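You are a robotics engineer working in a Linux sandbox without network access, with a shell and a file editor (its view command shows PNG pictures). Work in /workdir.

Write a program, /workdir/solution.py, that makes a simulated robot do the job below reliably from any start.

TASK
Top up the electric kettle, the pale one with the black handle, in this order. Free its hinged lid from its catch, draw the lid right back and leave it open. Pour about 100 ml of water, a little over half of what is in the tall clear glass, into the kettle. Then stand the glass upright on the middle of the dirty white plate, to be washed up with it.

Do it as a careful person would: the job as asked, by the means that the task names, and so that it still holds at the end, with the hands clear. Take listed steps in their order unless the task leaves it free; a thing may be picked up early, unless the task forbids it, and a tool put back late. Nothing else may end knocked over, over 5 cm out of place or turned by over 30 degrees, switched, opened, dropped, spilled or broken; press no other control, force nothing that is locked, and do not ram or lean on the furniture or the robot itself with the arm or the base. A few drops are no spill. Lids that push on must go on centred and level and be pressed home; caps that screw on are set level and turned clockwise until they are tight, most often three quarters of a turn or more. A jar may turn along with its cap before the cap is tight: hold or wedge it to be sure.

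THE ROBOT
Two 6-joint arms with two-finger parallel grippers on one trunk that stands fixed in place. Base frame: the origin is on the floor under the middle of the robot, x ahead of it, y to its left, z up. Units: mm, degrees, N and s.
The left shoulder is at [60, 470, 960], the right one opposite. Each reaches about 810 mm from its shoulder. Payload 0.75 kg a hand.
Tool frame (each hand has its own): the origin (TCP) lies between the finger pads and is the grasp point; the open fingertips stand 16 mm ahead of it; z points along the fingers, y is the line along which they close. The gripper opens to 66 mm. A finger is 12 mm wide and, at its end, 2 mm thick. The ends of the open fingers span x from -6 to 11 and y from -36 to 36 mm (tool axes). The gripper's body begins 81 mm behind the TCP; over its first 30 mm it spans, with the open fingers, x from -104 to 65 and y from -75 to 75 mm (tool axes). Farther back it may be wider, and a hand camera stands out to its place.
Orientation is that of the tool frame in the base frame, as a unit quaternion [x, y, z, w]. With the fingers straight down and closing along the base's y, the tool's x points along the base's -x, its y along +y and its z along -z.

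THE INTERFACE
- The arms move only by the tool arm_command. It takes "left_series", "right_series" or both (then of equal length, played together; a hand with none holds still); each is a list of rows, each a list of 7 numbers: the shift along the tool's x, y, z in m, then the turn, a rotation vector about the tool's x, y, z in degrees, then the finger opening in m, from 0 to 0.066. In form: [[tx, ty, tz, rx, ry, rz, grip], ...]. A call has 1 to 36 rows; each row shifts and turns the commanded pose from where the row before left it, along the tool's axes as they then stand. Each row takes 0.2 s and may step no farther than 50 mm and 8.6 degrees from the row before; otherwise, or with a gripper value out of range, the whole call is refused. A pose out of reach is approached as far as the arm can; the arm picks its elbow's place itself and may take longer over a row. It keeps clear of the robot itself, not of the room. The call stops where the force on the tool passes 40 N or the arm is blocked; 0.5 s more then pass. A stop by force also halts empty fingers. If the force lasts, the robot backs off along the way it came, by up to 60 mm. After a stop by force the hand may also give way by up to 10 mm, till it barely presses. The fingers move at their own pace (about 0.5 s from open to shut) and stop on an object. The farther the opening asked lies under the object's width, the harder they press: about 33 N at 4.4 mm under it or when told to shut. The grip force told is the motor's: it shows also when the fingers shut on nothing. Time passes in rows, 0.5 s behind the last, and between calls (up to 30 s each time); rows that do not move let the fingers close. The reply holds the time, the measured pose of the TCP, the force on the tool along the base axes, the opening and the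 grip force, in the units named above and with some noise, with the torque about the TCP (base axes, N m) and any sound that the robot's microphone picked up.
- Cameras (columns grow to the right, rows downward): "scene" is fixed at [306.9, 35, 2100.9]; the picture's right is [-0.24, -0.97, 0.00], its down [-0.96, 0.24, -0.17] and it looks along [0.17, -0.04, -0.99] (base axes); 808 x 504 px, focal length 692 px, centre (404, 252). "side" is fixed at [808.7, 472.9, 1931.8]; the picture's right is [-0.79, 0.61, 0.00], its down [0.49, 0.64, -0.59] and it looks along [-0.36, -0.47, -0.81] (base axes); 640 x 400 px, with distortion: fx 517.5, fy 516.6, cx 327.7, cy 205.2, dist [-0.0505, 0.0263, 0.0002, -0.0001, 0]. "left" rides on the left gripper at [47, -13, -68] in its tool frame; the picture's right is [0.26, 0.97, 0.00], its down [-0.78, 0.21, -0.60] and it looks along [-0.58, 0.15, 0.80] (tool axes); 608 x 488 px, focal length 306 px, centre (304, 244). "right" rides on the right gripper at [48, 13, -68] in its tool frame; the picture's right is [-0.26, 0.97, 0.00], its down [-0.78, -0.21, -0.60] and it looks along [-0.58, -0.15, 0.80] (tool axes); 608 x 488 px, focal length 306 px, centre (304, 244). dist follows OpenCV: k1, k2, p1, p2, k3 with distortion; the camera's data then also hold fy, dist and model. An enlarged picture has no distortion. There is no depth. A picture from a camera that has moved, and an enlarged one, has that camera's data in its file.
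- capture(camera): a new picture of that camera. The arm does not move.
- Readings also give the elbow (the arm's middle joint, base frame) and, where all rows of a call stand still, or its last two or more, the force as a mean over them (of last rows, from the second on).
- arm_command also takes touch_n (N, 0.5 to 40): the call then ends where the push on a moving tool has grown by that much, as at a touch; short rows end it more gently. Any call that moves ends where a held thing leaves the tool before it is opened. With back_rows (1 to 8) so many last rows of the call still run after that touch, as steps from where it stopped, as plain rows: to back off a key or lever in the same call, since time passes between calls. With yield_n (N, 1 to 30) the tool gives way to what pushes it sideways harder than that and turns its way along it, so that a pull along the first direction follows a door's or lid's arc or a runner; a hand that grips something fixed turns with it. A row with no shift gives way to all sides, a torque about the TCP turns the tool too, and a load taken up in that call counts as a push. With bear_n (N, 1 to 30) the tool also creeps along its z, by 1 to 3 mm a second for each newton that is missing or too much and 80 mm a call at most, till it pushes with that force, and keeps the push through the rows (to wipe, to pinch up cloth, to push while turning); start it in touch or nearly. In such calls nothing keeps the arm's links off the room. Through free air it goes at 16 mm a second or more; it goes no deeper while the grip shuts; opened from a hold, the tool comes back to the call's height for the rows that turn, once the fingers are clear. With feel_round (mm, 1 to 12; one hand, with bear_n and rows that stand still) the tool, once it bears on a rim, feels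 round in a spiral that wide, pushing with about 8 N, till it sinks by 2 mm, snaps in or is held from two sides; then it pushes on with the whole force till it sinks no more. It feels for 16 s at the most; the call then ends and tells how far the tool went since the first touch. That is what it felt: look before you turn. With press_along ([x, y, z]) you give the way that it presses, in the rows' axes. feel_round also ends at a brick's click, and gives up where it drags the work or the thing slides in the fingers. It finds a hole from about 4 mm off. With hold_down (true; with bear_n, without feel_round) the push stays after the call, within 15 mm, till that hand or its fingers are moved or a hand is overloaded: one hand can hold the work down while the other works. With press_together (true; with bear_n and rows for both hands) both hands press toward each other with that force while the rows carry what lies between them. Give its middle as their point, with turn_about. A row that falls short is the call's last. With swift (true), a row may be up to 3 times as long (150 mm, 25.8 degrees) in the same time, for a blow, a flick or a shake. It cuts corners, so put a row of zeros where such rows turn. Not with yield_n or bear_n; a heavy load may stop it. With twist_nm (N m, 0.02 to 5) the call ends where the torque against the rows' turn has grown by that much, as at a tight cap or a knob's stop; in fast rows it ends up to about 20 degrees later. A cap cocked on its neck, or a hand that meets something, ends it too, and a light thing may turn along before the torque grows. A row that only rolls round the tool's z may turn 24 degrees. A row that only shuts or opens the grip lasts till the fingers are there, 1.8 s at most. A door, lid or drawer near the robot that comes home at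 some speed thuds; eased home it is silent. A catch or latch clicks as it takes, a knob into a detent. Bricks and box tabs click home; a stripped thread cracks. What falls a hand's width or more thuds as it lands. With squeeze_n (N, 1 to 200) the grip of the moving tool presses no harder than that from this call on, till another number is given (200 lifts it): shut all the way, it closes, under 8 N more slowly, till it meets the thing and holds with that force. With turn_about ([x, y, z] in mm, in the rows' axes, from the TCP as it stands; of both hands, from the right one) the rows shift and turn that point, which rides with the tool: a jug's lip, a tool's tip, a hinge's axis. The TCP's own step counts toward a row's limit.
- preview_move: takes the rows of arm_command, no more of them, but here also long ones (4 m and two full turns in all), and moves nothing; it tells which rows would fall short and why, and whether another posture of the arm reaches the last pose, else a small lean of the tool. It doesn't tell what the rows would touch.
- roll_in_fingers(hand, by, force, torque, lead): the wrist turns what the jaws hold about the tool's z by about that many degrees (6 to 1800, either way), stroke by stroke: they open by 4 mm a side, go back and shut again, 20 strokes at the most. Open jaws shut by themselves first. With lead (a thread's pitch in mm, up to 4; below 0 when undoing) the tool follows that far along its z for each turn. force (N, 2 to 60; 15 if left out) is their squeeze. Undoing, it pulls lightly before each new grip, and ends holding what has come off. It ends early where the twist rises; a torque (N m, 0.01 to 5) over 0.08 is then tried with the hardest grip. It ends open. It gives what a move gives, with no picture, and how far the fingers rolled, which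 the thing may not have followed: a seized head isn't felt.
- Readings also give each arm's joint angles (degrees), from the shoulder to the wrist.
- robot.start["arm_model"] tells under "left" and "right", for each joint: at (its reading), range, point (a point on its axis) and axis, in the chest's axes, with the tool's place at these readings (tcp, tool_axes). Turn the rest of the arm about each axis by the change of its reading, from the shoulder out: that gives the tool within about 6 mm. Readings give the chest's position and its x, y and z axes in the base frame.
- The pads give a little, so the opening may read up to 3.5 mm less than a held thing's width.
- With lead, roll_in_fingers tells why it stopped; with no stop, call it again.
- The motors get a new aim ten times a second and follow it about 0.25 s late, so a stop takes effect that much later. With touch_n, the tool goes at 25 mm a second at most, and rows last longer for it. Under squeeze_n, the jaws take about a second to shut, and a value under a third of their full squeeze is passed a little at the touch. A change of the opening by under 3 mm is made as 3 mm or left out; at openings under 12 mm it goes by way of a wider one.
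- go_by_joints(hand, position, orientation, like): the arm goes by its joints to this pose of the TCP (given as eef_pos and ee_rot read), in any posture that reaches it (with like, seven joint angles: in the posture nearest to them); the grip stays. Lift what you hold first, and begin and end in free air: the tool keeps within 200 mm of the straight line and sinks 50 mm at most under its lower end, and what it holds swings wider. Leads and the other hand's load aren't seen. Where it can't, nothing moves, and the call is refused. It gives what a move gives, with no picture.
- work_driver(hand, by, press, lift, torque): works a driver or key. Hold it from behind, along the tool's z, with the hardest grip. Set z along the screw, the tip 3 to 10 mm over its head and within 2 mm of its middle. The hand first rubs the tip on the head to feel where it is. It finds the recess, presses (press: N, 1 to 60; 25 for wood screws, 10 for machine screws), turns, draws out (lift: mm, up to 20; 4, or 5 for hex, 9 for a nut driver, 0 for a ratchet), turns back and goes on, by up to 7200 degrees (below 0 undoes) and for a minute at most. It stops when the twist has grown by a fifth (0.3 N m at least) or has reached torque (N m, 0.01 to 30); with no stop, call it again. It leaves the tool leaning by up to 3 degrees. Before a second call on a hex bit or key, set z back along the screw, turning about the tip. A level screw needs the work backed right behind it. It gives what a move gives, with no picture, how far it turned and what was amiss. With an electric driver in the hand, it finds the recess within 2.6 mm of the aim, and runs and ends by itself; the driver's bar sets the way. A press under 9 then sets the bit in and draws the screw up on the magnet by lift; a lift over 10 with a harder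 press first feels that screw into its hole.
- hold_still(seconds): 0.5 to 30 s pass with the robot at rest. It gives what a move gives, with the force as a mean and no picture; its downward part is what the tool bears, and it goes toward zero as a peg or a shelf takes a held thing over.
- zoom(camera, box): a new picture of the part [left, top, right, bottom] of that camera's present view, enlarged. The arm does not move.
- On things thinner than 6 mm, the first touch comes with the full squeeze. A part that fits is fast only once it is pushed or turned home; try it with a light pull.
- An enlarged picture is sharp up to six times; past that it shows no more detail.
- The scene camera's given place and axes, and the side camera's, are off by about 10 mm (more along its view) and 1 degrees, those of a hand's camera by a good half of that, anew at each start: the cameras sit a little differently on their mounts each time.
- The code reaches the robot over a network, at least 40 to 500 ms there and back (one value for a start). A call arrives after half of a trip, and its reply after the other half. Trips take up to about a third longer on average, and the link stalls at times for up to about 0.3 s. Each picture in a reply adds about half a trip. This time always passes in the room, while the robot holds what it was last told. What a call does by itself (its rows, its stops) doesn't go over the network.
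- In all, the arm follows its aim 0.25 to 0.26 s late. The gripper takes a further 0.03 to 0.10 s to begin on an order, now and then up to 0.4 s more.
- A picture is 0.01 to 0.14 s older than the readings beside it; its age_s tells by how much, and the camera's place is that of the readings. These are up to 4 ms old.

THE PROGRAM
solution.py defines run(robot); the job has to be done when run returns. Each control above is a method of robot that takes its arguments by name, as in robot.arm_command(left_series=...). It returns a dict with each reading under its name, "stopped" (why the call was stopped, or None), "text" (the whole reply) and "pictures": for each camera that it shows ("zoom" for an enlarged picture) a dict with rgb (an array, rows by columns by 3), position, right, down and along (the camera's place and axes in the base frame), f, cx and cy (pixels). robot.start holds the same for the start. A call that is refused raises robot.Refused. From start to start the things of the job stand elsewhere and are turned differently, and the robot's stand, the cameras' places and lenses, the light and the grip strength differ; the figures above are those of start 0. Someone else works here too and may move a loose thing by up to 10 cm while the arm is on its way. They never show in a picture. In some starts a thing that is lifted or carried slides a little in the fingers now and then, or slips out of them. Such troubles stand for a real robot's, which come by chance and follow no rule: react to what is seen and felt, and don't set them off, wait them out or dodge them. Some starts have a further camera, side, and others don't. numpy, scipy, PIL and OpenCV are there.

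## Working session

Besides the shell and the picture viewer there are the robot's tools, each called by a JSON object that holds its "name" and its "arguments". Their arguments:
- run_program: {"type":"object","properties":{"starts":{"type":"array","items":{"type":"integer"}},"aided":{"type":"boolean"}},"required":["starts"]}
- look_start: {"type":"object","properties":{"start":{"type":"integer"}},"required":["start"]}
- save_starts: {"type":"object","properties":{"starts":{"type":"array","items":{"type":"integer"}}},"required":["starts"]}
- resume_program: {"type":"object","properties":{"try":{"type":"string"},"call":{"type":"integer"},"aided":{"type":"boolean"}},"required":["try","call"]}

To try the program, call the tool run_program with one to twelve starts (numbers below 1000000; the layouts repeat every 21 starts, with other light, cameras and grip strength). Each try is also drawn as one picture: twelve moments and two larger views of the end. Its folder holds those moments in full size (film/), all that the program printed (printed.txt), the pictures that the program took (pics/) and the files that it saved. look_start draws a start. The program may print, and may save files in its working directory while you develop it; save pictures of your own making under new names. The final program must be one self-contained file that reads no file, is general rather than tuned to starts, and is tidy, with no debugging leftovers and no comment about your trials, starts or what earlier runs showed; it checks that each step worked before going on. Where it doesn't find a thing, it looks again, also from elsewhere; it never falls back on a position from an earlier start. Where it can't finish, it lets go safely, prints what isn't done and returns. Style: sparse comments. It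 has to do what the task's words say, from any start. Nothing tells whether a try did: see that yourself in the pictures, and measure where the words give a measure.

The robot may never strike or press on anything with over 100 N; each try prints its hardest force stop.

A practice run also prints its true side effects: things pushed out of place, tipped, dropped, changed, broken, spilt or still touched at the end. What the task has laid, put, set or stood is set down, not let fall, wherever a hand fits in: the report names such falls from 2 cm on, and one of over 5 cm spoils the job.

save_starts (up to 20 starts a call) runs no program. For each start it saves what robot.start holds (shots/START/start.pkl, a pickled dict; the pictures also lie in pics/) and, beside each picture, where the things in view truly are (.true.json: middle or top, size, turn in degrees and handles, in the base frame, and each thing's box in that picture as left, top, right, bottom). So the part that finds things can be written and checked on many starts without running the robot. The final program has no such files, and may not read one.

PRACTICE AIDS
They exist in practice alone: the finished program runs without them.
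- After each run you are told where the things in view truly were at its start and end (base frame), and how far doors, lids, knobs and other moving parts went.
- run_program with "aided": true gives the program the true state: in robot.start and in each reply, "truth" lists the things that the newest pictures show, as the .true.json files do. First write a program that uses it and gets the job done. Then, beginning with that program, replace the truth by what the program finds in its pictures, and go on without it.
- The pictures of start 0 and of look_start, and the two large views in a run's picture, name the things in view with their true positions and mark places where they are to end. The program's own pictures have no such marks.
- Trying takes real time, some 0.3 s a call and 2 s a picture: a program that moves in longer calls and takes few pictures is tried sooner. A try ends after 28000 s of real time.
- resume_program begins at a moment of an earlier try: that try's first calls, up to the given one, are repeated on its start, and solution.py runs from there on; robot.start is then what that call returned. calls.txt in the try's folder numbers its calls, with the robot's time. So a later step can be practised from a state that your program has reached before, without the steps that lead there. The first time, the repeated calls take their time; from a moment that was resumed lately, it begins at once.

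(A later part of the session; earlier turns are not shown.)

```bash
cd /workdir; cat src/d_job.py; cat src/dbg.py; cat dev/ml.py; cat dev/lg.sh
```

```text
# ---------------------------------------------------------------- ways to open the lid

def placed(kettle, path):
    """Tool poses for rows (point of the kettle, tool axes there, point of the tool, lid angle)."""
    F = rz(kettle[5])
    return [(kettle[:3] + F @ (at - R @ point), F @ R) for at, R, point, _ in path]


def knob_path(yaw, pitch, slip):
    """Way in, swing and way out when the knob is pinched; it may pivot between the pads by slip."""
    pad = np.array([3.0, 0, 6])
    arc = [(swing(KNOB[None, None], [a])[0, 0], ry(a) @ aim(yaw, pitch) @ ry(slip * a / LID_OPEN), pad, a)
           for a in np.linspace(0, LID_OPEN + 5, 14)]
    (first, R0, _, _), (last, R1, _, _) = arc[0], arc[-1]
    return ([(first - R0[:, 2] * back + UP * up, R0, pad, 0) for back, up in ((70, 22), (35, 8), (15, 1))], arc,
            [(last - R1[:, 2] * back, R1, pad, LID_OPEN) for back in (15, 35, 60)])


def hook_path(yaw, pitch, roll):
    """Way in, swing and way out when the lower finger lifts the lid's edge from the spout."""
    tip = np.array([3.5, -np.sign(roll) * WIDE / 2, 16])
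    R0 = aim(yaw, pitch, roll)
    way_in = [(xyz(-33, 0, 182) - back * aim(yaw, pitch - 11)[:, 2] + UP * up, R0, tip, 0)
              for back, up in ((70, 32), (38, 6), (19, 0))]
    arc = [(HINGE + ry(a) @ xyz(-r, 0, -under), aim(yaw, np.interp(a, [0, 8, 60], [pitch, pitch, 14]), roll), tip, a)
           for a, r, under in ((0, 91.5, 17), (5, 88, 14), (10, 84, 13), (18, 80, 11), (26, 78, 6), (35, 76, 3),
                               (45, 76, 3), (55, 76, 3), (65, 76, 3), (75, 76, 3), (LID_OPEN + 3, 76, 3))]
    last, R1 = arc[-1][:2]
    return way_in, arc, [(last - R1[:, 2] * back, R1, tip, LID_OPEN) for back in (15, 35, 60)]


def lid_plans(arms, kettle):
    """Ways to open the lid, best first: (cost, arm, whether it pinches, path)."""
    plans = []
    for arm in arms:
        straight = bearing(kettle[:3] - arm.shoulder) - kettle[5]
        ways = [(abs(slip) / 12 + abs(swerve) / 40 + abs(pitch - 35) / 20, True, (straight + swerve, pitch, slip))
                for swerve in range(-72, 73, 8) for pitch in (25, 35, 45, 55) for slip in (0, -20, 20, -40, 40, 60)]
        ways += [(4 + abs(yaw) / 10 + abs(pitch - 50) / 8, False, (yaw, pitch, roll))
                 for yaw in range(-24, 25, 8) for pitch in (44, 50) for roll in (-90, 90)]
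        for cost, pinch, numbers in sorted(ways, key=lambda way: way[0]):
            if len(plans) > 5 and cost > sorted(plan[0] for plan in plans)[5]:
                break
            parts = (knob_path if pinch else hook_path)(*numbers)
            path = sum(parts, [])
            qs = arm.trace(placed(kettle, path))
            if qs is None:
                continue
            lids = np.array([row[3] for row in path])
            gap = arm.room_left(qs, lid=lids, fingers=False).min()
            touch = min(arm.room_left(qs, lid=lids, opening=o).min() for o in (24, 50)) if pinch else 0
            if gap > 6 and touch > -0.5:
                whip = np.abs(np.diff(qs[:, 3])).max()
                cost += arm.stretch(qs) + max(0, 20 - gap) / 5 + max(0, whip - 14) / 4
                plans.append((cost, arm, pinch, parts))
    return sorted(plans, key=lambda plan: plan[0])


# ---------------------------------------------------------------- ways with the glass

GRIP_AXIS = aim(0, GRIP_PITCH).T @ UP
GRIP_LOAD = (np.array([2.0, 0, 3]) - GRIP_HEIGHT * GRIP_AXIS, GRIP_AXIS)


def holding(arm, load, foot, swerve, back=0.0):
    """The tool pose that has the glass upright on a foot, or that far short of it."""
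    p = foot
    for _ in range(3):
        R = arm.upright(p, load[1], swerve)[1]
        p = foot - R @ load[0] - back * unit(np.cross(R[:, 1], UP)) * np.sign(np.cross(R[:, 1], UP) @ R[:, 2])
    return arm.upright(p, load[1], swerve)


def stances(arm, foot, load=GRIP_LOAD):
    """Ways to stand the hand round a glass at a foot, best first: (cost, swerve)."""
    ways = []
    for swerve in (0, 18, -18, 30, -30):
        poses = [holding(arm, load, foot + UP * up, swerve, back) for back, up in ((115, 20), (85, 8), (60, 0), (30, 0), (0, 0))]
        qs = arm.trace(poses + [holding(arm, load, foot + UP * up, swerve) for up in (30, 60)])
        if qs is not None and np.abs(qs[:, 3]).max() < 150 and qs[:, 2].min() > 47:
            gap = arm.room_left(qs, ('glass', 'load', 'counter', 'plate'), opening=WIDE).min()
            if gap > 12:
                ways.append((abs(swerve) / 10 + arm.stretch(qs) + max(0, 35 - gap) / 6, swerve))
    return sorted(ways)


def lifting_place(arm, foot, swerve):
    """Where the glass can be lifted: too far out it is first slid nearer. None where nothing is free for that."""
    slides = sorted(itertools.product(range(0, 150, 10), (0, 20, -20, 40, -40, 55, -55, 70, -70)))
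    for length, askew in slides:
        way = np.linspace(foot, foot + length * rz(bearing(arm.shoulder - foot) + askew)[:, 0], 5)
        if arm.strain([arm.usual(*holding(arm, GRIP_LOAD, way[-1], swerve))])[0] > 1:
            continue
        qs = arm.trace([holding(arm, GRIP_LOAD, place, swerve) for place in way])
        if qs is not None and (not length or way[-1, 0] > arm.room.front()):
            for_hand = arm.room_left(qs, ('glass', 'load', 'counter', 'plate')).min()
            for_glass = arm.room.glass_gap(way)
            if for_hand > 12 and for_glass.min() > min(22, for_glass[0] - 1):
                return way[-1]
    return None


def grasp_plan(arm, foot):
    """How to pick up a glass at a foot: (cost, swerve, lifting place), or None."""
    for cost, swerve in stances(arm, foot):
        place = lifting_place(arm, foot, swerve)
        if place is not None:
            return cost + apart(place, foot) / 30, swerve, place
    return None


class Pour:
    """A way of tipping the glass over the kettle's mouth about a level axis; the lip may be higher, nearer the spout or short."""

    def __init__(self, arm, heading, toward, higher, aside, short):
        self.arm, self.heading, self.way = arm, heading, rz(toward)[:, 0]
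        self.higher, self.aside, self.short = higher, aside, short

    def lip(self, tilt):
        """Where the glass's lip is, from the kettle's foot."""
        marks = [0, 15, 30, 50, 62, 75]
        short = np.interp(tilt, marks, [125, 102, 76, 40, 22, 14]) + self.short * min(1, tilt / 50)
        height = RIM + self.higher + np.interp(tilt, marks, [50, 56, 58, 54, 48, 36])
        return height * UP - self.aside * rz(self.arm.room.kettle[5])[:, 0] - short * self.way

    def pose(self, load, tilt):
        foot, axis = load
        tip = spin(np.cross(UP, self.way) * tilt)
        R = tip @ aim(self.heading, np.degrees(np.arcsin(-axis[2])), bearing([-axis[0], axis[1]]))
        return self.arm.room.kettle[:3] + self.lip(tilt) - tip @ (GLASS_TOP * UP + 30 * self.way) - R @ foot, R

    def path(self, load, start, end):
        return [self.pose(load, t) for t in np.linspace(start, end, 2 + int(abs(end - start) / 6))]


def pour_plans(arm, load):
    """Ways for an arm to pour, best first: (cost, pour)."""
    straight, plans, before = bearing(arm.room.kettle[:3] - arm.shoulder), [], arm.load
    ways = [(abs(swerve) / 60 + abs(skew) / 40 + higher / 12 + (aside - 6) / 8 + short / 9,
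             Pour(arm, straight + swerve, straight + swerve + side * (90 - skew), higher, aside, short))
            for swerve in range(-72, 73, 12) for side in (1, -1) for skew in (-15, 0, 15, 30, 42, 54, 66)
            for higher in (0, 14, 28) for aside, short in ((6, 0), (15, 0), (24, 0), (6, 9), (15, 9), (6, 16))]
    arm.load = load
    for cost, pour in sorted(ways, key=lambda way: way[0]):
        if len(plans) > 2 and cost > min(plan[0] for plan in plans):
            break
        qs = arm.trace(pour.path(load, 0, 84)) if np.hypot(*pour.lip(84)[:2]) < 35 else None
        if qs is None or np.abs(qs[:, 4]).min() < 9 or arm.strain(qs).max() > 1.005:
            continue
        gap = arm.room_left(qs, ('glass',), opening=61).min()
        if gap > 7:
            whip = np.abs(np.diff(qs[:, 3])).max()
            plans.append((cost + arm.stretch(qs) + max(0, 21 - gap) / 2.5 + max(0, whip - 12) / 4, pour))
    arm.load = before
    return sorted(plans, key=lambda plan: plan[0])


def carry_path(arm, goal):
    """Poses that take the held glass, upright, to a tool pose."""
    def state(p, R):
        return np.r_[p, (bearing(R[:, 2]) - bearing(p - arm.shoulder) + 180) % 360 - 180]

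    def drawn_back(s, height, back, swerve):
        return np.r_[s[:2] - back * unit(s[:2] - arm.shoulder[:2]), max(s[2], height), s[3] * swerve]

    def states(way):
        marks = [start] + way + [end]
        return np.concatenate([np.linspace(a, b, 2 + int(np.abs((b - a) * [1, 1, 1, 7]).max() / 14))[:-1]
                               for a, b in zip(marks, marks[1:])] + [[end]])

    start, end, roll = state(*arm.goal), state(*goal), arm.usual(*goal)[3]
    ways = [[]]
    for height, back, swerve in itertools.product((0, 1090, 1150, 1230, 1330), (0, 70, 140, 210, 280), (1, 0)):
        a, b = (drawn_back(s, height, back, swerve) for s in (start, end))
        up, down = (drawn_back(s, height, back / 4, 1) for s in (start, end))
        ways += [[a], [b], [a, b], [up, a, b], [a, b, down], [up, a, b, down]]
    ways += [[np.r_[(s[:3] + arm.shoulder) / 2 + RNG.normal([0, 0, 120], 90), RNG.choice([0, s[3]])] for s in (start, end)]
             for _ in range(200)]
    for wanted, whip in ((30, 18), (14, 32)):
        for way in sorted(map(states, ways), key=len):
            poses = [arm.upright(s[:3], arm.load[1], s[3]) for s in way]
            qs = arm.trace(poses, arm.q)
            if qs is None or abs(qs[-1, 3] - roll) > 60 or np.abs(np.diff(qs[:, 3])).max() > whip:
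                continue
            if ((np.diff(qs[:, 1]) < -0.1) & (arm.strain(qs[:-1]) > 1.01)).any():
                continue
            gaps = arm.room_left(qs)
            need = np.min([gaps[i] - 2 + 0.15 * np.linalg.norm(way[:, :3] - way[i, :3], axis=1) for i in (0, -1)], 0)
            if (gaps > np.minimum(need, wanted)).all():
                return poses
    raise Trouble(f'the {arm.name} arm has no free way with the glass')




# ======== development only
import pickle as _pk, traceback as _tb, time as _tm
np.set_printoptions(suppress=True, linewidth=170, precision=1)
_N = [0]; _LOG = []; _T = {}; _SUM = []; _COUNT = ('swing_lid', 'grasp', 'set_down', 'tip')
def _keep(view, name, pose):
    _N[0] += 1
    _LOG.append(dict(n=_N[0], name=name, pose=np.array(pose), png=cv2.imencode('.png', view.rgb)[1], f=view.f, centre=view.centre, T=dict(_T), eye=view.eye, axes=view.axes, clear=np.packbits(view.clear > 0)))
    return _N[0]
def _log(*a):
    open('log.txt', 'a').write(' '.join(str(x) for x in a) + '\n')
_sharp = sharpness
def sharpness(view, outline, pose):
    v = _sharp(view, outline, pose); name = outline.__name__
    t = _T.get({'kettle_outline': 'kettle lid', 'glass_outline': 'tall glass', 'held_outline': 'tall glass', 'plate_outline': 'dinner plate'}.get(name))
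    extra = ''
    if t:
        c = pose[:3] + (spin(pose[3:6]) @ UP * 75 if name in ('glass_outline', 'held_outline') else 0)
        ref = np.array(t['centre'], float)
        if name == 'kettle_outline':
            k = _T.get('electric kettle')
            if k:
                ref = np.r_[np.array(k['centre'][:2]) - 28.5 * rz(k['yaw'])[:2, 0], COUNTER]
                extra = f" dyaw {(pose[5] - k['yaw'] + 180) % 360 - 180:.1f} lid {t['now']}"
        if name == 'plate_outline': ref[2] = COUNTER
        extra = f'err {c - ref}' + extra + (f" tilt {t.get('tilt')}" if name in ('glass_outline', 'held_outline') else '')
    _log(f'  #{_keep(view, name, pose)} {name} {pose} sharp {v:.2f} {extra}')
    return v
_level = level_scores
def level_scores(view, glass):
    r = _level(view, glass); v = LEVELS[r.argmax()]
    _log(f'  #{_keep(view, "level_outline", np.r_[glass[:3] + v * spin(glass[3:])[:, 2], 0, 0, 0])} level {v:.1f} ml {water_ml(v):.1f} score {r.max():.2f}'); _LOG[-1]['glass'] = glass; return r
def _wrap(cls, name, show=None):
    f = getattr(cls, name)
    def g(self, *a, **k):
        if not show: _log(name, *[x.name if isinstance(x, Arm) else x for x in a if not isinstance(x, (list, tuple))])
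        try: r = f(self, *a, **k)
        except Trouble as e: _log('  TROUBLE in', name, e); _SUM.append(f'TROUBLE {e}'[:110]) if not getattr(e, 'told', 0) else 0; e.told = 1; raise
        except Exception as e: _log(_tb.format_exc()); _SUM.append('EXC ' + repr(e)); raise
        if name in _COUNT: _SUM.append(name + ':' + ''.join(x.name[0] for x in a if isinstance(x, Arm)) + ('' if r is None or r is True else '!'))
        if show: _log('  ->', name, str(show(self, r)).replace('array', ''))
        return r
    setattr(cls, name, g)
for _n in ('see_kettle', 'see_plate', 'see_glass', 'swing_lid', 'pick_up', 'grasp', 'set_down', 'tip', 'take', 'line_up', 'carry', 'let_go', 'open_lid', 'top_up', 'stand_glass'): _wrap(Job, _n)
for _n in ('kettle_from_above', 'plate_from_above'): _wrap(Job, _n, lambda s, r: r)
_wrap(Job, 'see_load', lambda s, r: [(a.load[0] + GRIP_HEIGHT * a.load[1], (a.load[1] * 57.3), a.opening) for a in s.arms if a.load])
_wrap(Job, 'water_seen', lambda s, r: (_SUM.append(f'{r:.0f}ml' + (f'(t{s.tipped:.1f} m{water_ml(tilt=s.tipped):.0f})' if s.tipped else '')), round(r, 1), s.tipped))
_wrap(Arm, 'calibrate', lambda s, r: (s.name, s.mount[0], s.offset, s.room.wall))
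_wrap(Arm, 'regain', lambda s, r: (s.name, s.q, s.p - s.goal[0]))
_wrap(Arm, 'travel', lambda s, r: (s.name, s.q, s.p - s.goal[0]))
_wrap(Arm, 'settle', lambda s, r: (s.name, s.q, s.p - s.goal[0], turn_of(s.R.T @ s.goal[1]), 'lead', s.lead*10))
_wrap(Arm, 'follow', lambda s, r: (s.name, s.q, s.p - s.goal[0]))
_wrap(Arm, 'set_grip', lambda s, r: s.opening)
_note = Arm.note
def _n2(self, reply):
    if 'sound' in reply['text'] or 'heard' in reply['text']: _log('  SOUND', [l for l in reply['text'].split('\n') if 'sound' in l or 'heard' in l])
    return _note(self, reply)
Arm.note = _n2
_lk = likeness
def likeness(*a):
    v = _lk(*a); _log('  likeness', round(v, 2)); return v
_fp = find_plate
def find_plate(view, near, reach, rise):
    r = _fp(view, near, reach, rise); _log(f'  #{_keep(view, "plate_outline", r[0])} find_plate {r[0]} {r[1]:.2f}'); return r
_fb = find_body
def find_body(view, near, reach):
    r = _fb(view, near, reach); _log(f'  find_body {r[0]} {r[1]:.2f}'); return r
_ft = fit_tiles
def fit_tiles(view):
    r = _ft(view); _log('  tiles', r and (turn_of(r[0]), round(r[1]))); return r
_ls = least_squares
def least_squares(f, x, **k):
    r = _ls(f, x, **k); _log('  offsets', r.x, 'resid', r.fun[:-7] * .4); return r
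_print = print
def print(*a): _log('  PRINT', *a); _print(*a) if a[0] != 'down' else None
_look = Arm.look
def _l2(self, **k):
    v = _look(self, **k); _log(f'  #{_keep(v, "look", np.zeros(6))} look {self.name} q {self.q}'); _LOG[-1].update(q=self.q, R=self.R, p=self.p, offset=self.offset, arm=self.name); return v
Arm.look = _l2
class _Spy:
    def __init__(s, r): s._r = r; s.start = r.start; s.Refused = r.Refused; s._see(r.start)
    def _see(s, reply):
        for t in reply.get('truth') or []: _T[t['name']] = t
    def __getattr__(s, n):
        f = getattr(s._r, n)
        def g(**k):
            try: r = f(**k)
            except s.Refused as e: _log('  REFUSED', n, e); raise
            s._see(r)
            if 'left_force' in r: _LAST[0] = r
            if r.get('stopped'): _log('  STOPPED', r['stopped'])
            if 'out of reach' in r.get('text', ''): _log('  SHORT', [l for l in r['text'].split('\n') if 'out of reach' in l])
            return r
        return g
_REC = []; _FINE = [False]; _ROWS = [False]
_send = Arm.send
def _s2(self, poses, **o):
    for part in ([[p] for p in poses] if _FINE[0] else [poses]):
        try: _send(self, part, **o)
        finally:
            _REC.append(dict(arm=self.name, sent=self.sent, q=self.q.copy(), p=self.p, R=self.R, load=self.load, n=len(part), force=_LAST[0][self.name + '_force'], fine=_FINE[0], T=dict(_T), offset=self.offset))
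        if _FINE[0] and 'electric kettle' in _T or _ROWS[0]:
            k = _T['electric kettle']
            _log('    row', self.p - self.goal[0], turn_of(self.goal[1].T @ self.R), 'F', _LAST[0][self.name + '_force'], 'open', self.opening, 'kettle', np.array(k['centre'][:2]) - 28.5 * rz(k['yaw'])[:2, 0], k['centre'][2], k['yaw'], k.get('tilt'), 'lid', _T['kettle lid']['now'], 'q', self.q)
Arm.send = _s2
_LAST = [None]
_run = run
def run(robot):
    try: _run(_Spy(robot))
    except Exception: print(_tb.format_exc()); _log(_tb.format_exc())
    finally: _print(*_SUM); _pk.dump(_LOG, open('views.pkl', 'wb')); _pk.dump(_REC, open('rec.pkl', 'wb'))
import sys,glob,pickle; sys.path.insert(0,'/workdir/dev')
import numpy as np, cv2
from sol import *
def view(r):
    v=View(dict(rgb=cv2.imdecode(r['png'],1),f=r['f'],cx=r['centre'][0],cy=r['centre'][1],position=r['eye'],right=r['axes'][:,0],down=r['axes'][:,1],along=r['axes'][:,2]))
    v.clear=np.unpackbits(r['clear'])[:v.clear.size].reshape(v.clear.shape).astype(np.float32); return v
if __name__=='__main__':
  for d in sorted(glob.glob(f'/workdir/runs/{sys.argv[1]}_*')):
    L=pickle.load(open(d+'/views.pkl','rb')); o=[]
    for r in L:
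        if r['name']=='glass_outline':
            s=level_scores(view(r),r['pose']); o.append(f"{water_ml(LEVELS[s.argmax()]):.0f}")
        if r['name']=='level_outline':
            o.append(f"[{water_ml(r['pose'][2]-r['glass'][2]):.0f}]")
    print(d[-12:],*o)
sed -n "/^${2:-take}/,\$p" /workdir/runs/$1/log.txt | grep -v "> travel\|> follow\| look \|set_grip" | cut -c1-${3:-170}
```

```bash
cd /workdir; python3 dev/ml.py 029; sh dev/lg.sh 029_start1008 top_up 200 | head -90; cat runs/029_start1008/printed.txt | tail -20
```

```text
29_start1000 178 180 176 177 172 [169] [169] [161] [167] [166] [160] [168] [167] [167] [61] [61] [67] [60] [64] [66] 79 84 76 73 [66] [66] [64] [68] 76
29_start1001 178 180 175 27 173 [171] [170] [164] 180 176 175 172 [170] [99] [147] [163] [166] [168] [169] [168] [168] [79] [50] [56] [58] [124] [22] [263] 66 74 66 63 [63] [59] [60] [59] 64
29_start1002 180 180 174 175 175 [171] [172] [158] [166] [167] [166] [71] [72] [73] [73] 86
29_start1003 178 179 161 175 174 [174] [173] [169] 178 173 173 173 [171] [166] 174 170 169 173 [167] [153] [162] [162] [45] [51] [44] [54] [53] [64] 70 71 68 67 [66] [65] 216 58 30 51 [63] [53] [51] 69 74 68 68 [68] [67] [49] [200] 71
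29_start1004 178 180 175 174 173 [170] [169] [171] 136 80 56 54 [169] [165] [157] [161] [166] [164] [164] [63] [63] [58] [52] [63] 78 84 79 78 [77] [74] [77] [71] 78
29_start1005 178 178 175 175 173 [172] [172] [171] [175] [174] [70] [70] [69] 76
29_start1006 180 180 175 175 175 [173] [170] [170] [170] [76] [26] [72] [73] [67] 82
29_start1007 180 179 175 175 173 [173] [171] [167] [168] [172] [172] [60] [76] [74] [69] [68] [64] 75
29_start1008 181 177 174 176 175 [170] [170] [48] [165] [164] [81] [78] [83] 89 83 86 84 [75] [77] [81] [76] [78] [66] [65] [64] [64] [64] [64] [68] [66] [76] [133] [63] 91 92 86 85 [85] [83] [82] [82] 84
29_start1009 178 179 175 114 173 [171] [171] [171] 178 174 174 76 [167] [171] 178 174 172 86 [169] [164] [159] 180 174 173 80 [168] [173] [167] [164] [157] [161] [165] [165] [53] [56] [55] [56] [54] 76 80 74 72 [75] [69] [64] [187] 76
29_start1010 179 177 175 177 174 [170] [168] [166] [150] [152] [160] [161] [163] [164] [53] [46] [62] [63] [76] [61] [59] 69 74 68 68 [66] [126] 72 75 69 67 [66] [64] [64] [61] 70
29_start1011 178 180 171 261 178 [173] [175] 118 177 174 236 [159] [157] [28] [33] [48] [49] [69] [53] [48] [42] 53 64 56 53 [41] [40] [42] [47] 53
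top_up
take left
pick_up left
see_glass left
  #28 glass_outline [621.5 -17.3 917.    0.    0.    0. ] sharp 0.26 
grasp left 18 [561.1  35.1 917. ]
  #30 glass_outline [619.3 -18.6 913.    0.    0.    0. ] sharp 0.21 
  #32 glass_outline [619.8 -18.9 912.7   0.    0.    0. ] sharp 0.22 
  #34 glass_outline [621.3 -19.1 913.4   0.    0.    0. ] sharp 0.19 
  -> settle ('left', ([ -48.3,   43.4,   67. ,  101.4,   24.1, -108.9]), ([0.4, 0.7, 0. ]), ([-0.1, -0. ,  0.2]), 'lead', ([ 1.2, 14.8, -4.3]))
  #36 held_outline [621.8 -21.4 916.7  -0.6   0.3  -0. ] sharp 0.16 
  #37 level 81.0 ml 169.5 score 0.49
  -> see_load [(([2.3, 0. , 3.5]), ([-55.6,   0.2, -13.8]), 60.1)]
  #39 held_outline [560.5  30.  955.9   0.3   0.7  -0. ] sharp 0.13 
  #40 level 81.0 ml 169.5 score 0.51
  -> see_load [(([ 2.2, -0.1,  3.5]), ([-55.6,  -0. , -13.8]), 60.1)]
line_up left
  likeness 0.99
carry left
  #42 held_outline [ 506.5   80.  1142.3    3.1    4.1    0. ] sharp 0.11 
  -> see_load [(([-0.2,  0.6, -0.3]), ([-56.4,   0.2,  -9.8]), 60.1)]
  #44 held_outline [ 433.5  162.1 1159.7    0.4    0.9    0. ] sharp 0.16 
  #45 level 32.8 ml 48.4 score 0.44
  -> see_load [(([ 1.9, -0.3,  3.1]), ([-55.8,   0.5, -13.1]), 60.1)]
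  #47 held_outline [ 459.8  139.6 1013.3    0.4    1.     0. ] sharp 0.15 
  #48 level 79.2 ml 165.1 score 0.40
  -> see_load [(([1.9, 0.3, 3.5]), ([-55.8,   1.1, -13. ]), 60.1)]
  #50 held_outline [ 458.5  140.2 1011.3    0.8    1.6   -0. ] sharp 0.15 
  #51 level 78.8 ml 163.8 score 0.40
  -> see_load [(([1.3, 0.3, 3.4]), ([-55.8,   1.2, -12.8]), 60.1)]
  -> water_seen (None, np.float64(168.9), 0.0)
  -> water_seen (None, np.float64(168.9), 0.0)
tip left <<run_path>.Pour object at 0x7f1643331f50> 78.4909066433349
  likeness 0.99
  #53 held_outline [ 454.1  131.1 1110.5  -26.3   50.8    4.9] sharp 0.18 
  -> see_load [(([ 0.9, -0.3,  3.3]), ([-54.5,   0.5, -17.7]), 60.1)]
  -> settle ('left', ([-18.2,  10.7,  82.9, -65.7,  57.2,  16.6]), ([0.1, 1.8, 1.2]), ([ 0.9,  0.1, -1. ]), 'lead', ([-0.6, 10.2,  2.1]))
line_up left <<run_path>.Pour object at 0x7f1643331f50>
  #55 held_outline [ 465.7  137.1 1009.7   -1.7   -1.7   -0. ] sharp 0.16 
  #56 level 46.0 ml 81.3 score 0.46
  -> see_load [(([3.4, 0.3, 4.2]), ([-53.6,   0.6, -20.2]), 60.1)]
  -> water_seen (None, np.float64(81.3), 78.37246029641906)
tip left <<run_path>.Pour object at 0x7f1643331f50> 80.08564347468827
  likeness 0.11
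  TROUBLE in tip the kettle or its lid has moved
  TROUBLE in top_up the kettle or its lid has moved
let_go
set_down left [528.7 -20.  910. ]
carry left
  #58 held_outline [ 506.8   33.7 1019.1    0.5    0.7   -0. ] sharp 0.12 
  #59 level 44.5 ml 77.5 score 0.50
  -> see_load [(([1.9, 0.5, 4.6]), ([-53.8,   0.7, -19.6]), 60.1)]
  #61 held_outline [529.6 -20.  963.3   0.7  -0.5  -0. ] sharp 0.16 
  #62 level 46.8 ml 83.1 score 0.50
  -> see_load [(([ 3.8, -0.3,  4.4]), ([-53.5,  -0.2, -20.5]), 60.1)]
  -> settle ('left', ([-46.2,  32.2,  79.3,  -1.1,   0.1,   0.7]), ([0.6, 0.6, 0.4]), ([ 0.1, -0.6,  0.2]), 'lead', ([ 1.2, 11.3,  9. ]))
  likeness 0.11
open_lid
see_kettle left True
  find_body [593.3 198.5 917.6   0.    0.    0.    0. ] 0.81
  -> kettle_from_above [582.3 209.  915.2   0.    0.  290.9  80. ]
  find_body [578.8 209.3 912.9   0.    0.    0.    0. ] 0.76
  #64 kettle_outline [583.3 207.9 915.8   0.    0.  290.6  81.7] sharp 0.36 
top_up
take left
pick_up left
see_glass left
  #66 glass_outline [531.4 -20.4 914.2   0.    0.    0. ] sharp 0.25 
grasp left 0 [533.3 -10.6 914.2]
  #68 glass_outline [529.5 -18.8 916.2   0.    0.    0. ] sharp 0.22 
  #70 glass_outline [528.2 -17.6 914.9   0.    0.    0. ] sharp 0.15 
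  #72 glass_outline [529.7 -19.6 916.5   0.    0.    0. ] sharp 0.23 
  -> settle ('left', ([-46.3,  28.7,  93.2,  -0.4, -17.3,   0.1]), ([-0.1, -0.9, -0.4]), ([ 0. , -0.6,  0.3]), 'lead', ([-1.3, 10.7,  7.1]))
  #74 held_outline [527.3 -20.5 919.6   0.6   1.2  -0. ] sharp 0.14 
  #75 level 43.5 ml 75.0 score 0.42
  -> see_load [(([ 1.7, -0.2,  2.4]), ([-55.8,   0.4, -12.9]), 60.1)]
  #77 held_outline [531.6 -10.3 959.3   0.7   1.2   0. ] sharp 0.16 
  #78 level 44.5 ml 77.5 score 0.48
  -> see_load [(([ 2.9, -0.3,  2.4]), ([-55.7,   0.4, -13.4]), 60.1)]
line_up left
  likeness 0.99
carry left
  #80 held_outline [ 431.2  139.6 1019.1   -0.2   -0.1    0. ] sharp 0.18 
  #81 level 46.0 ml 81.3 score 0.47
  -> see_load [(([ 4.7, -0.1,  3.2]), ([-55.5,   0.4, -14.1]), 60.1)]
  #83 held_outline [ 384.1  292.  1095.    -0.1    0.6   -0. ] sharp 0.12 
  #84 level 43.8 ml 75.7 score 0.35
  -> see_load [(([2.2, 0.4, 2.6]), ([-55.8,   0.6, -13.1]), 60.1)]
  #86 held_outline [ 481.4  389.7 1138.9    0.3    0.2   -0. ] sharp 0.08 
  #87 level 44.5 ml 77.5 score 0.35
swing_lid:l grasp:l 169ml 169ml tip:l 81ml(t78.4 m68) TROUBLE the kettle or its lid has moved set_down:l grasp:l 64ml(t78.4 m68) set_down:l grasp:r set_down:r
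```

```bash
cd /workdir; ls runs/029_start1008 runs/029_start1008/film; grep -n "kettle" runs/029_start1008/log.txt | head -40; cat dev/rec.py; cat dev/show.py
```

```text
runs/029_start1008:
calls.txt
film
film.png
log.txt
pics
printed.txt
rec.pkl
solution.py
views.pkl

runs/029_start1008/film:
00_0s.png
01_46s.png
02_90s.png
03_115s.png
04_166s.png
05_236s.png
06_285s.png
07_341s.png
08_426s.png
09_499s.png
10_564s.png
11_590s.png
53:  -> kettle_from_above [588.  208.9 910.    0.    0.  283.2   0. ]
65:see_kettle left True
69:  -> kettle_from_above [573.1 215.5 916.1   0.    0.  283.2   0. ]
73:  #20 kettle_outline [578.5 217.3 915.2   0.    0.  283.6   0. ] sharp 0.27 
79:  #22 kettle_outline [577.5 213.6 913.8   0.    0.  283.1   0. ] sharp 0.16 
82:  #24 kettle_outline [578.  212.8 913.6   0.    0.  282.4   0. ] sharp 0.12 
92:see_kettle left False
96:  #26 kettle_outline [606.1 198.7 916.4   0.    0.  291.7  87.8] sharp 0.17 
173:  TROUBLE in tip the kettle or its lid has moved
174:  TROUBLE in top_up the kettle or its lid has moved
200:see_kettle left True
204:  -> kettle_from_above [582.3 209.  915.2   0.    0.  290.9  80. ]
208:  #64 kettle_outline [583.3 207.9 915.8   0.    0.  290.6  81.7] sharp 0.36 
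import sys,pickle,numpy as np
sys.path.insert(0,'/workdir/dev'); import sol
np.set_printoptions(suppress=True,precision=1,linewidth=200)
R=pickle.load(open(f'/workdir/runs/{sys.argv[1]}/rec.pkl','rb'))
a=int(sys.argv[2]) if len(sys.argv)>2 else 0; b=int(sys.argv[3]) if len(sys.argv)>3 else len(R)
for i,r in list(enumerate(R))[a:b]:
    arm=sol.Arm.__new__(sol.Arm); arm.shoulder=np.array([60,470*(1 if r['arm']=='left' else -1),960.])
    qs=arm.solve(*r['sent'],r['q'])+r.get('offset',0)
    print(i,r['arm'][0],r['n'],'L' if r['load'] else ' ',r['p'],r['q'],'dq',qs-r['q'],'F',r['force'])
import sys,pickle,numpy as np,cv2
sys.path.insert(0,'/workdir/dev')
import sol
from viz import grid,gam
def views(run): return {d['n']:d for d in pickle.load(open(f'/workdir/runs/{run}/views.pkl','rb'))}
def view(d):
    rgb=cv2.imdecode(d['png'],1);A=d['axes']
    v=sol.View(dict(rgb=rgb,f=d['f'],cx=d['centre'][0],cy=d['centre'][1],position=d['eye'],right=A[:,0],down=A[:,1],along=A[:,2]))
    v.clear=np.unpackbits(d['clear'])[:v.clear.size].reshape(v.clear.shape).astype(np.float32);return v
def overlay(v,name,pose,s=1,label=''):
    im=cv2.resize(gam(v.rgb,.75),None,fx=s,fy=s,interpolation=cv2.INTER_CUBIC)
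    if name!='look':
        uv,w=sol.drawn(v,getattr(sol,name),np.array(pose)[None])
        for st,ww in zip(uv[0],w[0]):
            if ww>0:
                for u in st[::3]:
                    if np.abs(u).max()<1e4: cv2.circle(im,(int(u[0]*s),int(u[1]*s)),1,(0,255,0),-1)
    if v.axes[2,1]>0: im=im[::-1,::-1].copy()
    cv2.putText(im,label,(4,16),0,.55,(255,255,0),2);return im
if __name__=='__main__':
    ims=[];s=1;cols=3
    for a in sys.argv[1:]:
        if a.startswith('s='): s=float(a[2:])
        elif a.startswith('c='): cols=int(a[2:])
        elif 'start' in a: V=views(a);run=a
        else: d=V[int(a)];ims.append(overlay(view(d),d['name'],d['pose'],s,f"{run[4:]} #{a}"))
    grid(ims,cols)
```

```bash
cd /workdir; sed -n '/^tip/,/TROUBLE/p' runs/029_start1008/log.txt | cut -c1-200; python3 dev/rec.py 029_start1008 | tail -150 | head -70 | cut -c1-200
```

```text
tip left <<run_path>.Pour object at 0x7f1643331f50> 78.4909066433349
  likeness 0.99
  -> follow ('left', ([-19.3,   7.9,  88.4, -69.4,  50.2,  21.3]), ([-0.1,  1.4, -0.3]))
  #52 look left q [-19.3   8.   88.3 -69.4  50.2  21.3]
  #53 held_outline [ 454.1  131.1 1110.5  -26.3   50.8    4.9] sharp 0.18 
  -> see_load [(([ 0.9, -0.3,  3.3]), ([-54.5,   0.5, -17.7]), 60.1)]
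  -> follow ('left', ([-18.2,  10.6,  83. , -65.7,  57. ,  16.5]), ([0.6, 2.2, 2.2]))
  -> settle ('left', ([-18.2,  10.7,  82.9, -65.7,  57.2,  16.6]), ([0.1, 1.8, 1.2]), ([ 0.9,  0.1, -1. ]), 'lead', ([-0.6, 10.2,  2.1]))
  -> follow ('left', ([-15.5,  15.5,  75.8, -70. ,  66. ,   1.8]), ([0.2, 1.3, 0.2]))
  -> follow ('left', ([-15.2,  15.9,  75.1, -70.7,  66.7,   0.3]), ([0.3, 1.2, 0.6]))
  -> follow ('left', ([-18.1,  11.4,  82.5, -65.8,  57.7,  16.3]), ([ 1.9,  1. , -1.9]))
  -> follow ('left', ([ -33. ,   -0.2,  112.8, -101.8,   17. ,  109. ]), ([ 0.8, -1.3,  0.2]))
line_up left <<run_path>.Pour object at 0x7f1643331f50>
  #54 look left q [ -33.1   -0.3  113.  -102.1   16.9  109.1]
  #55 held_outline [ 465.7  137.1 1009.7   -1.7   -1.7   -0. ] sharp 0.16 
  #56 level 46.0 ml 81.3 score 0.46
  -> see_load [(([3.4, 0.3, 4.2]), ([-53.6,   0.6, -20.2]), 60.1)]
  -> water_seen (None, np.float64(81.3), 78.37246029641906)
tip left <<run_path>.Pour object at 0x7f1643331f50> 80.08564347468827
  likeness 0.11
  TROUBLE in tip the kettle or its lid has moved
41 l 1   [ 537.5  220.9 1166.1] [-43.8  11.4  77.   59.9  60.9 -73.4] dq [ 0.2  0.1 -1.3  0.3 -0.1  0.2] F [-11.5, 10.4, -4.4]
42 l 1   [ 539.   219.8 1164.6] [-43.8  11.7  76.8  59.9  60.8 -73.3] dq [ 0.2  0.  -1.1  0.3  0.   0.1] F [-15.6, 12.4, -8.5]
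43 l 7   [ 569.1  227.6 1139. ] [-40.4  15.6  76.   60.   56.8 -73.5] dq [ 0.3 -0.4 -0.8  0.6 -0.4 -0.4] F [-15.8, 11.0, -5.0]
44 l 3   [ 570.7  227.  1140.4] [-40.3  15.7  75.8  60.5  56.4 -74.1] dq [ 0.2 -0.5 -0.6  0.1  0.   0.2] F [-3.3, 0.8, 2.1]
45 l 4   [ 570.8  227.  1140.4] [-40.3  15.7  75.8  60.5  56.4 -74.1] dq [ 0.2 -0.5 -0.6  0.1  0.   0.2] F [-4.2, 2.3, 1.8]
46 l 28   [ 589.4  135.8 1188.6] [-49.3  34.4  52.5  88.3  66.4  -0.7] dq [-0.2 -0.7 -0.2  0.8 -0.7  0.4] F [-17.8, 22.8, -6.7]
47 l 3   [ 589.8  136.2 1188.9] [-49.2  34.5  52.5  88.4  66.4  -0.6] dq [-0.3 -0.8 -0.2  0.7 -0.7  0.3] F [4.3, -4.5, 2.6]
48 l 8   [ 532.8  114.5 1186.3] [-55.6  28.9  62.4  90.3  71.7  -4.6] dq [-0.2 -3.1  0.3  0.4  0.3  0. ] F [17.0, -22.6, 3.2]
49 l 3   [ 532.5  114.5 1186.4] [-55.7  28.9  62.4  90.3  71.7  -4.6] dq [-0.1 -3.1  0.3  0.4  0.3  0. ] F [-3.4, 4.2, -2.9]
50 l 38   [ 437.4  281.8 1183.5] [-26.7 -11.9  89.1   0.4  61.1  -0.5] dq [ 0.2 -0.   0.1 -0.4 -0.4  0.5] F [1.7, 0.0, 7.8]
51 l 1   [ 437.4  281.6 1183.1] [-26.7 -11.9  89.1   0.4  61.1  -0.5] dq [ 0.2 -0.   0.1 -0.4 -0.4  0.5] F [-0.2, 1.3, 7.3]
52 l 16   [ 497.1   83.9 1109.3] [-41.6  19.1  63.9   0.3  56.2  -0.2] dq [ 0.1 -0.5 -0.6 -0.3 -0.4  0.2] F [-16.3, 15.6, -9.7]
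53 l 1   [ 497.3   83.5 1109.4] [-41.6  19.2  63.8   0.3  56.2  -0.2] dq [ 0.1 -0.6 -0.5 -0.3 -0.4  0.2] F [-16.3, 14.9, -8.7]
54 l 43   [ 512.8   32.4 1008.2] [ -51.7   26.5   92.5  117.    28.2 -126.6] dq [ 0.1 -0.5 -0.8 -0.2 -0.1  0.2] F [-10.7, 12.7, 1.3]
55 l 3   [ 513.    32.3 1008.4] [ -51.7   26.6   92.5  117.    28.2 -126.6] dq [ 0.1 -0.6 -0.8 -0.2 -0.1  0.2] F [-9.8, 10.8, 2.2]
56 l 1   [ 513.1   32.2 1008.6] [ -51.7   26.6   92.4  117.    28.2 -126.6] dq [ 0.1 -0.6 -0.7 -0.2 -0.1  0.2] F [-10.0, 10.2, 3.0]
57 l 5   [555.8   9.7 991.5] [ -49.9   36.    79.2  110.9   26.3 -119.4] dq [ 0.3 -0.3 -0.6  0.9 -0.1 -1. ] F [-13.1, 14.2, 2.8]
58 l 1   [556.4   9.4 991.9] [ -49.9   36.1   79.   110.7   26.3 -119.2] dq [ 0.3 -0.4 -0.4  1.1 -0.1 -1.2] F [-13.6, 13.6, 2.6]
59 l 4   [585.2  -4.2 986.9] [ -48.6   42.4   68.4  102.5   24.5 -110.2] dq [ 0.2 -0.5 -0.7  0.4 -0.1 -0.2] F [-16.7, 14.9, 2.6]
60 l 1   [585.5  -4.3 987. ] [ -48.6   42.5   68.3  102.4   24.5 -110.2] dq [ 0.2 -0.6 -0.6  0.5 -0.1 -0.2] F [-15.0, 14.2, 3.3]
61 l 3   [589.4  -4.3 987.6] [ -48.3   42.9   67.3  101.3   24.2 -108.9] dq [ 0.  -0.4 -0.9  0.1  0.1  0.1] F [-15.9, 15.8, 2.3]
62 l 1   [590.2  -4.5 984.1] [ -48.3   43.4   67.   101.4   24.1 -108.9] dq [ 0.  -0.6 -0.6  0.   0.2  0.1] F [-11.5, 11.3, 4.8]
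63 l 7   [618.8 -20.3 987.4] [-47.4  50.7  52.6  85.8  23.4 -91.6] dq [ 0.2 -1.   0.1  1.   0.1 -1.1] F [-15.6, 16.7, 4.9]
64 l 3   [619.3 -19.6 987.5] [-47.3  50.7  52.3  84.9  23.5 -90.8] dq [ 0.1 -1.   0.4  1.9 -0.  -1.9] F [-15.7, 16.0, 3.9]
65 l 1 L [619.5 -19.7 987.7] [-47.3  50.8  52.3  85.   23.5 -91.1] dq [ 0.1 -1.6 -0.   1.8 -0.  -1.6] F [-9.7, 10.4, 2.4]
66 l 19 L [559.   32.9 986.9] [ -48.3   34.    83.7  115.    26.9 -124.4] dq [-0.1 -3.7  0.3  0.7  0.4 -0.5] F [17.1, -16.5, -8.5]
67 l 7 L [ 558.6   31.  1025.6] [ -48.5   30.9   80.5  100.7   24.9 -108.8] dq [ 0.1 -4.5 -0.4  1.6  0.1 -1.2] F [1.9, -4.3, -13.6]
68 l 1 L [ 558.8   30.8 1026.9] [ -48.5   30.9   80.4  101.2   24.9 -109.1] dq [ 0.1 -4.5 -0.3  1.1  0.1 -0.9] F [4.0, -6.0, -11.7]
69 l 11 L [ 511.3   75.1 1209.1] [-41.9   9.2  78.1   6.5  17.7  -6.6] dq [ 0.2 -3.8 -0.8 -0.2 -0.6  0.1] F [1.6, -2.5, -13.9]
70 l 1 L [ 511.1   75.8 1209.8] [-41.7   9.2  78.1   5.5  17.8  -5.7] dq [ 0.  -3.8 -0.8  0.8 -0.7 -0.8] F [1.8, -3.1, -14.1]
71 l 12 L [ 433.   163.9 1229.9] [-34.5 -12.7 100.3 -35.8  20.7  37.4] dq [ 0.3 -0.9 -0.9 -0.9 -0.3  0.6] F [-14.9, 5.2, -13.6]
72 l 1 L [ 433.   163.6 1230.3] [-34.4 -12.7 100.2 -36.1  20.7  37.5] dq [ 0.2 -0.9 -0.8 -0.6 -0.3  0.5] F [-13.2, 4.4, -12.6]
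73 l 10 L [ 459.   141.2 1084.5] [ -33.2   -0.5  115.6 -121.1   19.4  127.5] dq [ 0.3 -0.6 -0.2 -0.3  0.9 -0.1] F [-0.1, -2.0, 3.8]
74 l 1 L [ 458.9  141.3 1084. ] [ -33.2   -0.5  115.6 -121.2   19.5  127.6] dq [ 0.3 -0.6 -0.2 -0.2  0.8 -0.2] F [0.0, -1.7, 2.3]
75 l 10 L [ 458.3  141.4 1081.7] [ -33.2   -0.4  115.8 -121.2   19.5  127.6] dq [ 0.3 -0.7 -0.4 -0.2  0.8 -0.2] F [-2.5, 0.8, 0.6]
76 l 1 L [ 458.3  141.4 1081.4] [ -33.2   -0.3  115.9 -121.2   19.5  127.6] dq [ 0.3 -0.8 -0.5 -0.2  0.8 -0.2] F [-1.6, 0.6, 1.0]
77 l 18 L [ 503.2  162.8 1148.4] [-19.3   7.9  88.4 -69.4  50.2  21.3] dq [ 0.2 -0.8 -1.2 -0.9  0.5 -0.5] F [-18.9, 5.6, -11.9]
78 l 1 L [ 503.4  162.9 1148.6] [-19.3   8.   88.3 -69.4  50.2  21.3] dq [ 0.2 -0.9 -1.1 -0.9  0.5 -0.5] F [-16.5, 5.1, -8.8]
79 l 4 L [ 504.1  163.7 1150.3] [-18.2  10.6  83.  -65.7  57.   16.5] dq [ 0.1 -0.8 -0.7 -1.3  0.3  0.3] F [-19.6, 6.2, -11.7]
80 l 1 L [ 503.6  163.2 1149.3] [-18.2  10.7  82.9 -65.7  57.2  16.6] dq [-0.  -0.9  0.  -1.3  0.1  0.2] F [-5.3, 1.8, -0.8]
81 l 28 L [ 513.2  167.1 1162. ] [-15.5  15.5  75.8 -70.   66.    1.8] dq [ 0.2 -1.  -0.5 -1.4  0.  -0.1] F [-21.0, 3.5, -11.1]
82 l 6 L [ 513.7  167.2 1165.1] [-15.2  15.9  75.1 -70.7  66.7   0.3] dq [ 0.1 -1.1 -0.6 -1.2  0.1 -0.4] F [-20.9, 3.5, -11.1]
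83 l 20 L [ 514.6  167.1 1165.7] [-15.2  16.   74.9 -70.8  66.7   0.3] dq [ 0.1 -1.2 -0.4 -1.1  0.1 -0.4] F [-14.3, 3.3, -7.2]
84 l 10 L [ 505.4  162.4 1146.2] [-18.1  11.4  82.5 -65.8  57.7  16.3] dq [-0.2 -3.7  0.6 -1.2 -0.4  0.5] F [21.9, -5.4, 0.3]
85 l 5 L [ 504.4  162.2 1145.7] [-18.2  11.2  82.8 -65.9  57.7  16.5] dq [-0.1 -3.5  0.3 -1.1 -0.4  0.3] F [22.7, -5.5, 0.8]
86 l 18 L [ 462.2  140.9 1082.5] [ -33.    -0.2  112.8 -101.8   17.   109. ] dq [-0.  -2.7  0.3 -1.3  0.1  0.9] F [14.2, -7.0, -1.9]
87 l 10 L [ 461.8  141.1 1082.1] [ -33.1   -0.2  112.9 -102.1   16.9  109.1] dq [ 0.1 -2.7  0.2 -1.   0.2  0.8] F [12.6, -6.5, -3.1]
88 l 1 L [ 461.5  141.2 1082.2] [ -33.1   -0.3  113.  -102.1   16.9  109.1] dq [ 0.1 -2.6  0.1 -1.   0.2  0.8] F [11.9, -6.0, -3.6]
89 l 8 L [ 504.5   35.7 1090.2] [-42.7  16.7  86.6 -34.    9.3  36. ] dq [-0.2 -1.  -0.7 -1.8 -0.7  2. ] F [-16.3, 11.3, -3.8]
90 l 1 L [ 504.8   35.4 1090.5] [-42.7  16.8  86.4 -33.7   9.3  35.9] dq [-0.2 -1.1 -0.5 -2.1 -0.7  2.1] F [-15.9, 11.2, -3.2]
91 l 8 L [ 527.5  -18.8 1037. ] [-46.4  29.9  75.9   2.9   5.3  -2.3] dq [-0.  -1.3  1.  -2.9 -1.5  2.9] F [2.1, -2.8, 2.9]
92 l 1 L [ 527.4  -18.8 1036.5] [-46.4  29.9  76.    2.9   5.3  -2.3] dq [-0.  -1.3  0.9 -2.9 -1.5  2.9] F [1.9, -1.2, 4.1]
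93 l 6 L [ 528.4  -18.5 1003.5] [-46.2  32.1  78.5   0.1   0.8  -0.4] dq [ 0.1 -1.2  1.  -0.1 -1.7  0.1] F [2.8, -2.6, 3.5]
94 l 1 L [527.7 -17.3 999.5] [-46.2  32.2  79.3  -1.1   0.1   0.7] dq [ 0.1 -1.3  0.7  1.1 -1.  -1. ] F [3.2, -2.1, 4.1]
95 l 9 L [528.3 -17.4 989.3] [-46.2  33.1  80.6  -1.1  -3.4   0.9] dq [ 0.1 -0.6  0.7  1.1 -0.4 -1.2] F [3.0, -2.9, 7.7]
96 l 3   [527.7 -16.8 979.8] [-46.2  33.7  80.9  -1.   -3.5   1. ] dq [ 0.1 -0.7  0.7  1.  -0.3 -1.3] F [2.6, -0.3, 4.3]
97 l 8   [496.3  15.2 986.2] [-46.2  25.4  93.7   1.7  -7.3  -1.9] dq [-0.  -3.1  0.5 -1.7 -0.7  1.6] F [16.0, -13.6, -3.9]
98 l 6   [ 448.1   65.4 1006.6] [-46.2  12.2 110.1   0.6 -10.6  -0.9] dq [-0.1 -2.7  0.6 -0.6 -0.8  0.6] F [13.6, -12.7, -3.5]
99 l 3   [ 447.8   65.6 1006.4] [-46.2  12.1 110.2   0.6 -10.6  -0.9] dq [-0.1 -2.6  0.5 -0.6 -0.8  0.6] F [13.5, -10.6, -3.0]
100 r 3   [ 354.4 -469.5 1251.5] [  0.7 -44.4 112.3  -1.4  45.2   1.2] dq [-0.8 -0.6 -0.1  1.4 -0.2 -1.2] F [0.3, -0.8, 0.9]
101 l 23   [ 358.3  468.6 1250.5] [ -0.6 -43.6 111.8   0.8  45.3  -0.7] dq [ 0.7 -1.4 -0.5 -0.8 -0.3  0.7] F [5.9, -1.5, -5.6]
102 l 10   [ 444.7  277.2 1183.9] [-26.8 -10.5  87.8   0.3  60.8  -0.6] dq [ 0.1 -0.3 -0.9 -0.3  0.2  0.6] F [-12.4, 6.3, -11.6]
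103 l 1   [ 444.6  276.7 1184. ] [-26.8 -10.5  87.6   0.3  60.8  -0.6] dq [ 0.1 -0.3 -0.7 -0.3  0.2  0.6] F [-11.2, 7.2, -9.6]
104 l 9   [ 416.2   96.  1108.6] [-46.4   5.2  83.5   0.2  50.8  -0.5] dq [-0.  -0.5 -0.3 -0.2 -0.8  0.5] F [-11.4, 11.9, -7.3]
105 l 1   [ 416.3   95.1 1109.1] [-46.5   5.3  83.3   0.2  50.8  -0.5] dq [ 0.1 -0.6 -0.1 -0.2 -0.8  0.5] F [-10.9, 12.6, -7.7]
106 l 16   [ 450.8   64.3 1005.5] [-46.1  14.1 113.1  -0.3 -22.7   0.5] dq [ 0.1 -0.4  0.6  0.3 -0.9 -0.5] F [1.2, -2.4, 8.3]
107 l 3   [ 450.9   64.5 1004.7] [-46.1  14.1 113.2  -0.3 -22.8   0.5] dq [ 0.1 -0.4  0.5  0.3 -0.8 -0.5] F [0.9, -3.0, 6.2]
108 l 1   [ 450.7   64.6 1004.3] [-46.1  14.2 113.2  -0.2 -22.9   0.5] dq [ 0.1 -0.5  0.5  0.2 -0.7 -0.5] F [1.6, -3.5, 6.6]
109 l 5   [482.3  29.8 991.3] [-46.3  22.9 102.4  -1.  -21.    0.6] dq [ 0.  -0.7 -0.3  1.  -0.5 -0.6] F [-10.6, 12.9, 1.5]
110 l 1   [482.4  29.5 991.5] [-46.3  22.9 102.3  -1.1 -21.    0.6] dq [ 0.  -0.7 -0.2  1.1 -0.5 -0.6] F [-10.3, 12.8, 0.3]
```

```bash
cd /workdir; python3 dev/show.py s=1.3 c=2 029_start1008 20 24 26 64; sed -n 60,100p runs/029_start1008/log.txt | cut -c1-160
```

```text
  #16 plate_outline [ 552.3 -247.8  916.1    0.     0.     0. ] sharp 0.52 
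see_glass right
  -> travel ('right', ([43.1, 11.8, 73.9, -0.2, 53.7,  0.2]), ([-1.4, -0.4,  1.2]))
  #17 look right q [43.2 11.9 73.9 -0.3 53.5  0.2]
  #18 glass_outline [619.2 -22.1 910.5   0.    0.    0. ] sharp 0.31 
see_kettle left True
  -> travel ('left', ([  0.2, -43.7, 111.9,  -0.1,  45.8,   0.3]), ([-0.3,  0.6, -2.9]))
  -> travel ('right', ([  0.6, -43.8, 111.9,  -0.9,  45.4,   0.7]), ([-0.2,  1.4, -0.6]))
  find_body [588.8 206.8 915.9   0.    0.    0.    0. ] 0.96
  -> kettle_from_above [573.1 215.5 916.1   0.    0.  283.2   0. ]
  -> travel ('left', ([-26.2, -10.2,  88.1,  -0.1,  60. ,   0.2]), ([-1.3,  1.7,  0.8]))
  #19 look left q [-26.2 -10.1  88.   -0.1  60.1   0.2]
  find_body [574.6 217.8 912.8   0.    0.    0.    0. ] 0.74
  #20 kettle_outline [578.5 217.3 915.2   0.    0.  283.6   0. ] sharp 0.27 
  -> travel ('right', ([  0.6, -43.8, 111.9,  -0.9,  45.4,   0.7]), ([-0.2,  1.4, -0.6]))
swing_lid left True
  -> travel ('left', ([-47.5,   8.6,  74.9,  58.9,  67.3, -70.9]), ([-2.4, -0.2,  1.6]))
  -> follow ('left', ([-47.5,   8.7,  74.8,  59. ,  67.4, -70.9]), ([-2.3, -0.3,  2. ]))
  #21 look left q [-47.5   8.7  74.8  59.   67.4 -70.9]
  #22 kettle_outline [577.5 213.6 913.8   0.    0.  283.1   0. ] sharp 0.16 
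  -> follow ('left', ([-44.1,  11.2,  77. ,  59.8,  61.9, -73.2]), ([-4.4,  1.8,  2.2]))
  #23 look left q [-44.1  11.3  77.1  59.8  61.9 -73.2]
  #24 kettle_outline [578.  212.8 913.6   0.    0.  282.4   0. ] sharp 0.12 
  -> follow ('left', ([-43.8,  11.3,  77.4,  59.8,  61. , -73.2]), ([-2.7,  1.9, -0.2]))
  -> settle ('left', ([-43.8,  11.7,  76.8,  59.9,  60.8, -73.3]), ([-0.7, -0.2,  0.8]), ([-0.2, -0.1,  0.4]), 'lead', ([  2.4,  15.2, -10.1]))
  -> follow ('left', ([-40.4,  15.6,  76. ,  60. ,  56.8, -73.5]), ([-1.5,  0.6, -2. ]))
  -> settle ('left', ([-40.4,  15.6,  76. ,  60. ,  56.8, -73.5]), ([-1.5,  0.6, -2. ]), ([ 0.2, -0.7, -0.2]), 'lead', ([ 1.9, 12.9, -4.7]))
  -> set_grip 23.2
  -> follow ('left', ([-49.3,  34.4,  52.5,  88.3,  66.4,  -0.7]), ([-0.5,  3.5,  0.8]))
  -> set_grip 49.9
  -> follow ('left', ([-55.6,  28.9,  62.4,  90.3,  71.7,  -4.6]), ([ 0.5, -1. , -1.3]))
  -> set_grip 66.0
see_kettle left False
  -> travel ('left', ([-26.7, -11.9,  89.1,   0.4,  61.1,  -0.5]), ([-2.5,  0.5,  0.3]))
  #25 look left q [-26.7 -11.9  89.1   0.4  61.1  -0.5]
  find_body [613.7 190.5 909.2   0.    0.    0.    0. ] 0.62
  #26 kettle_outline [606.1 198.7 916.4   0.    0.  291.7  87.8] sharp 0.17 
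top_up
take left
pick_up left
  -> travel ('right', ([  0.6, -43.8, 111.9,  -0.9,  45.4,   0.7]), ([-0.2,  1.4, -0.6]))
```

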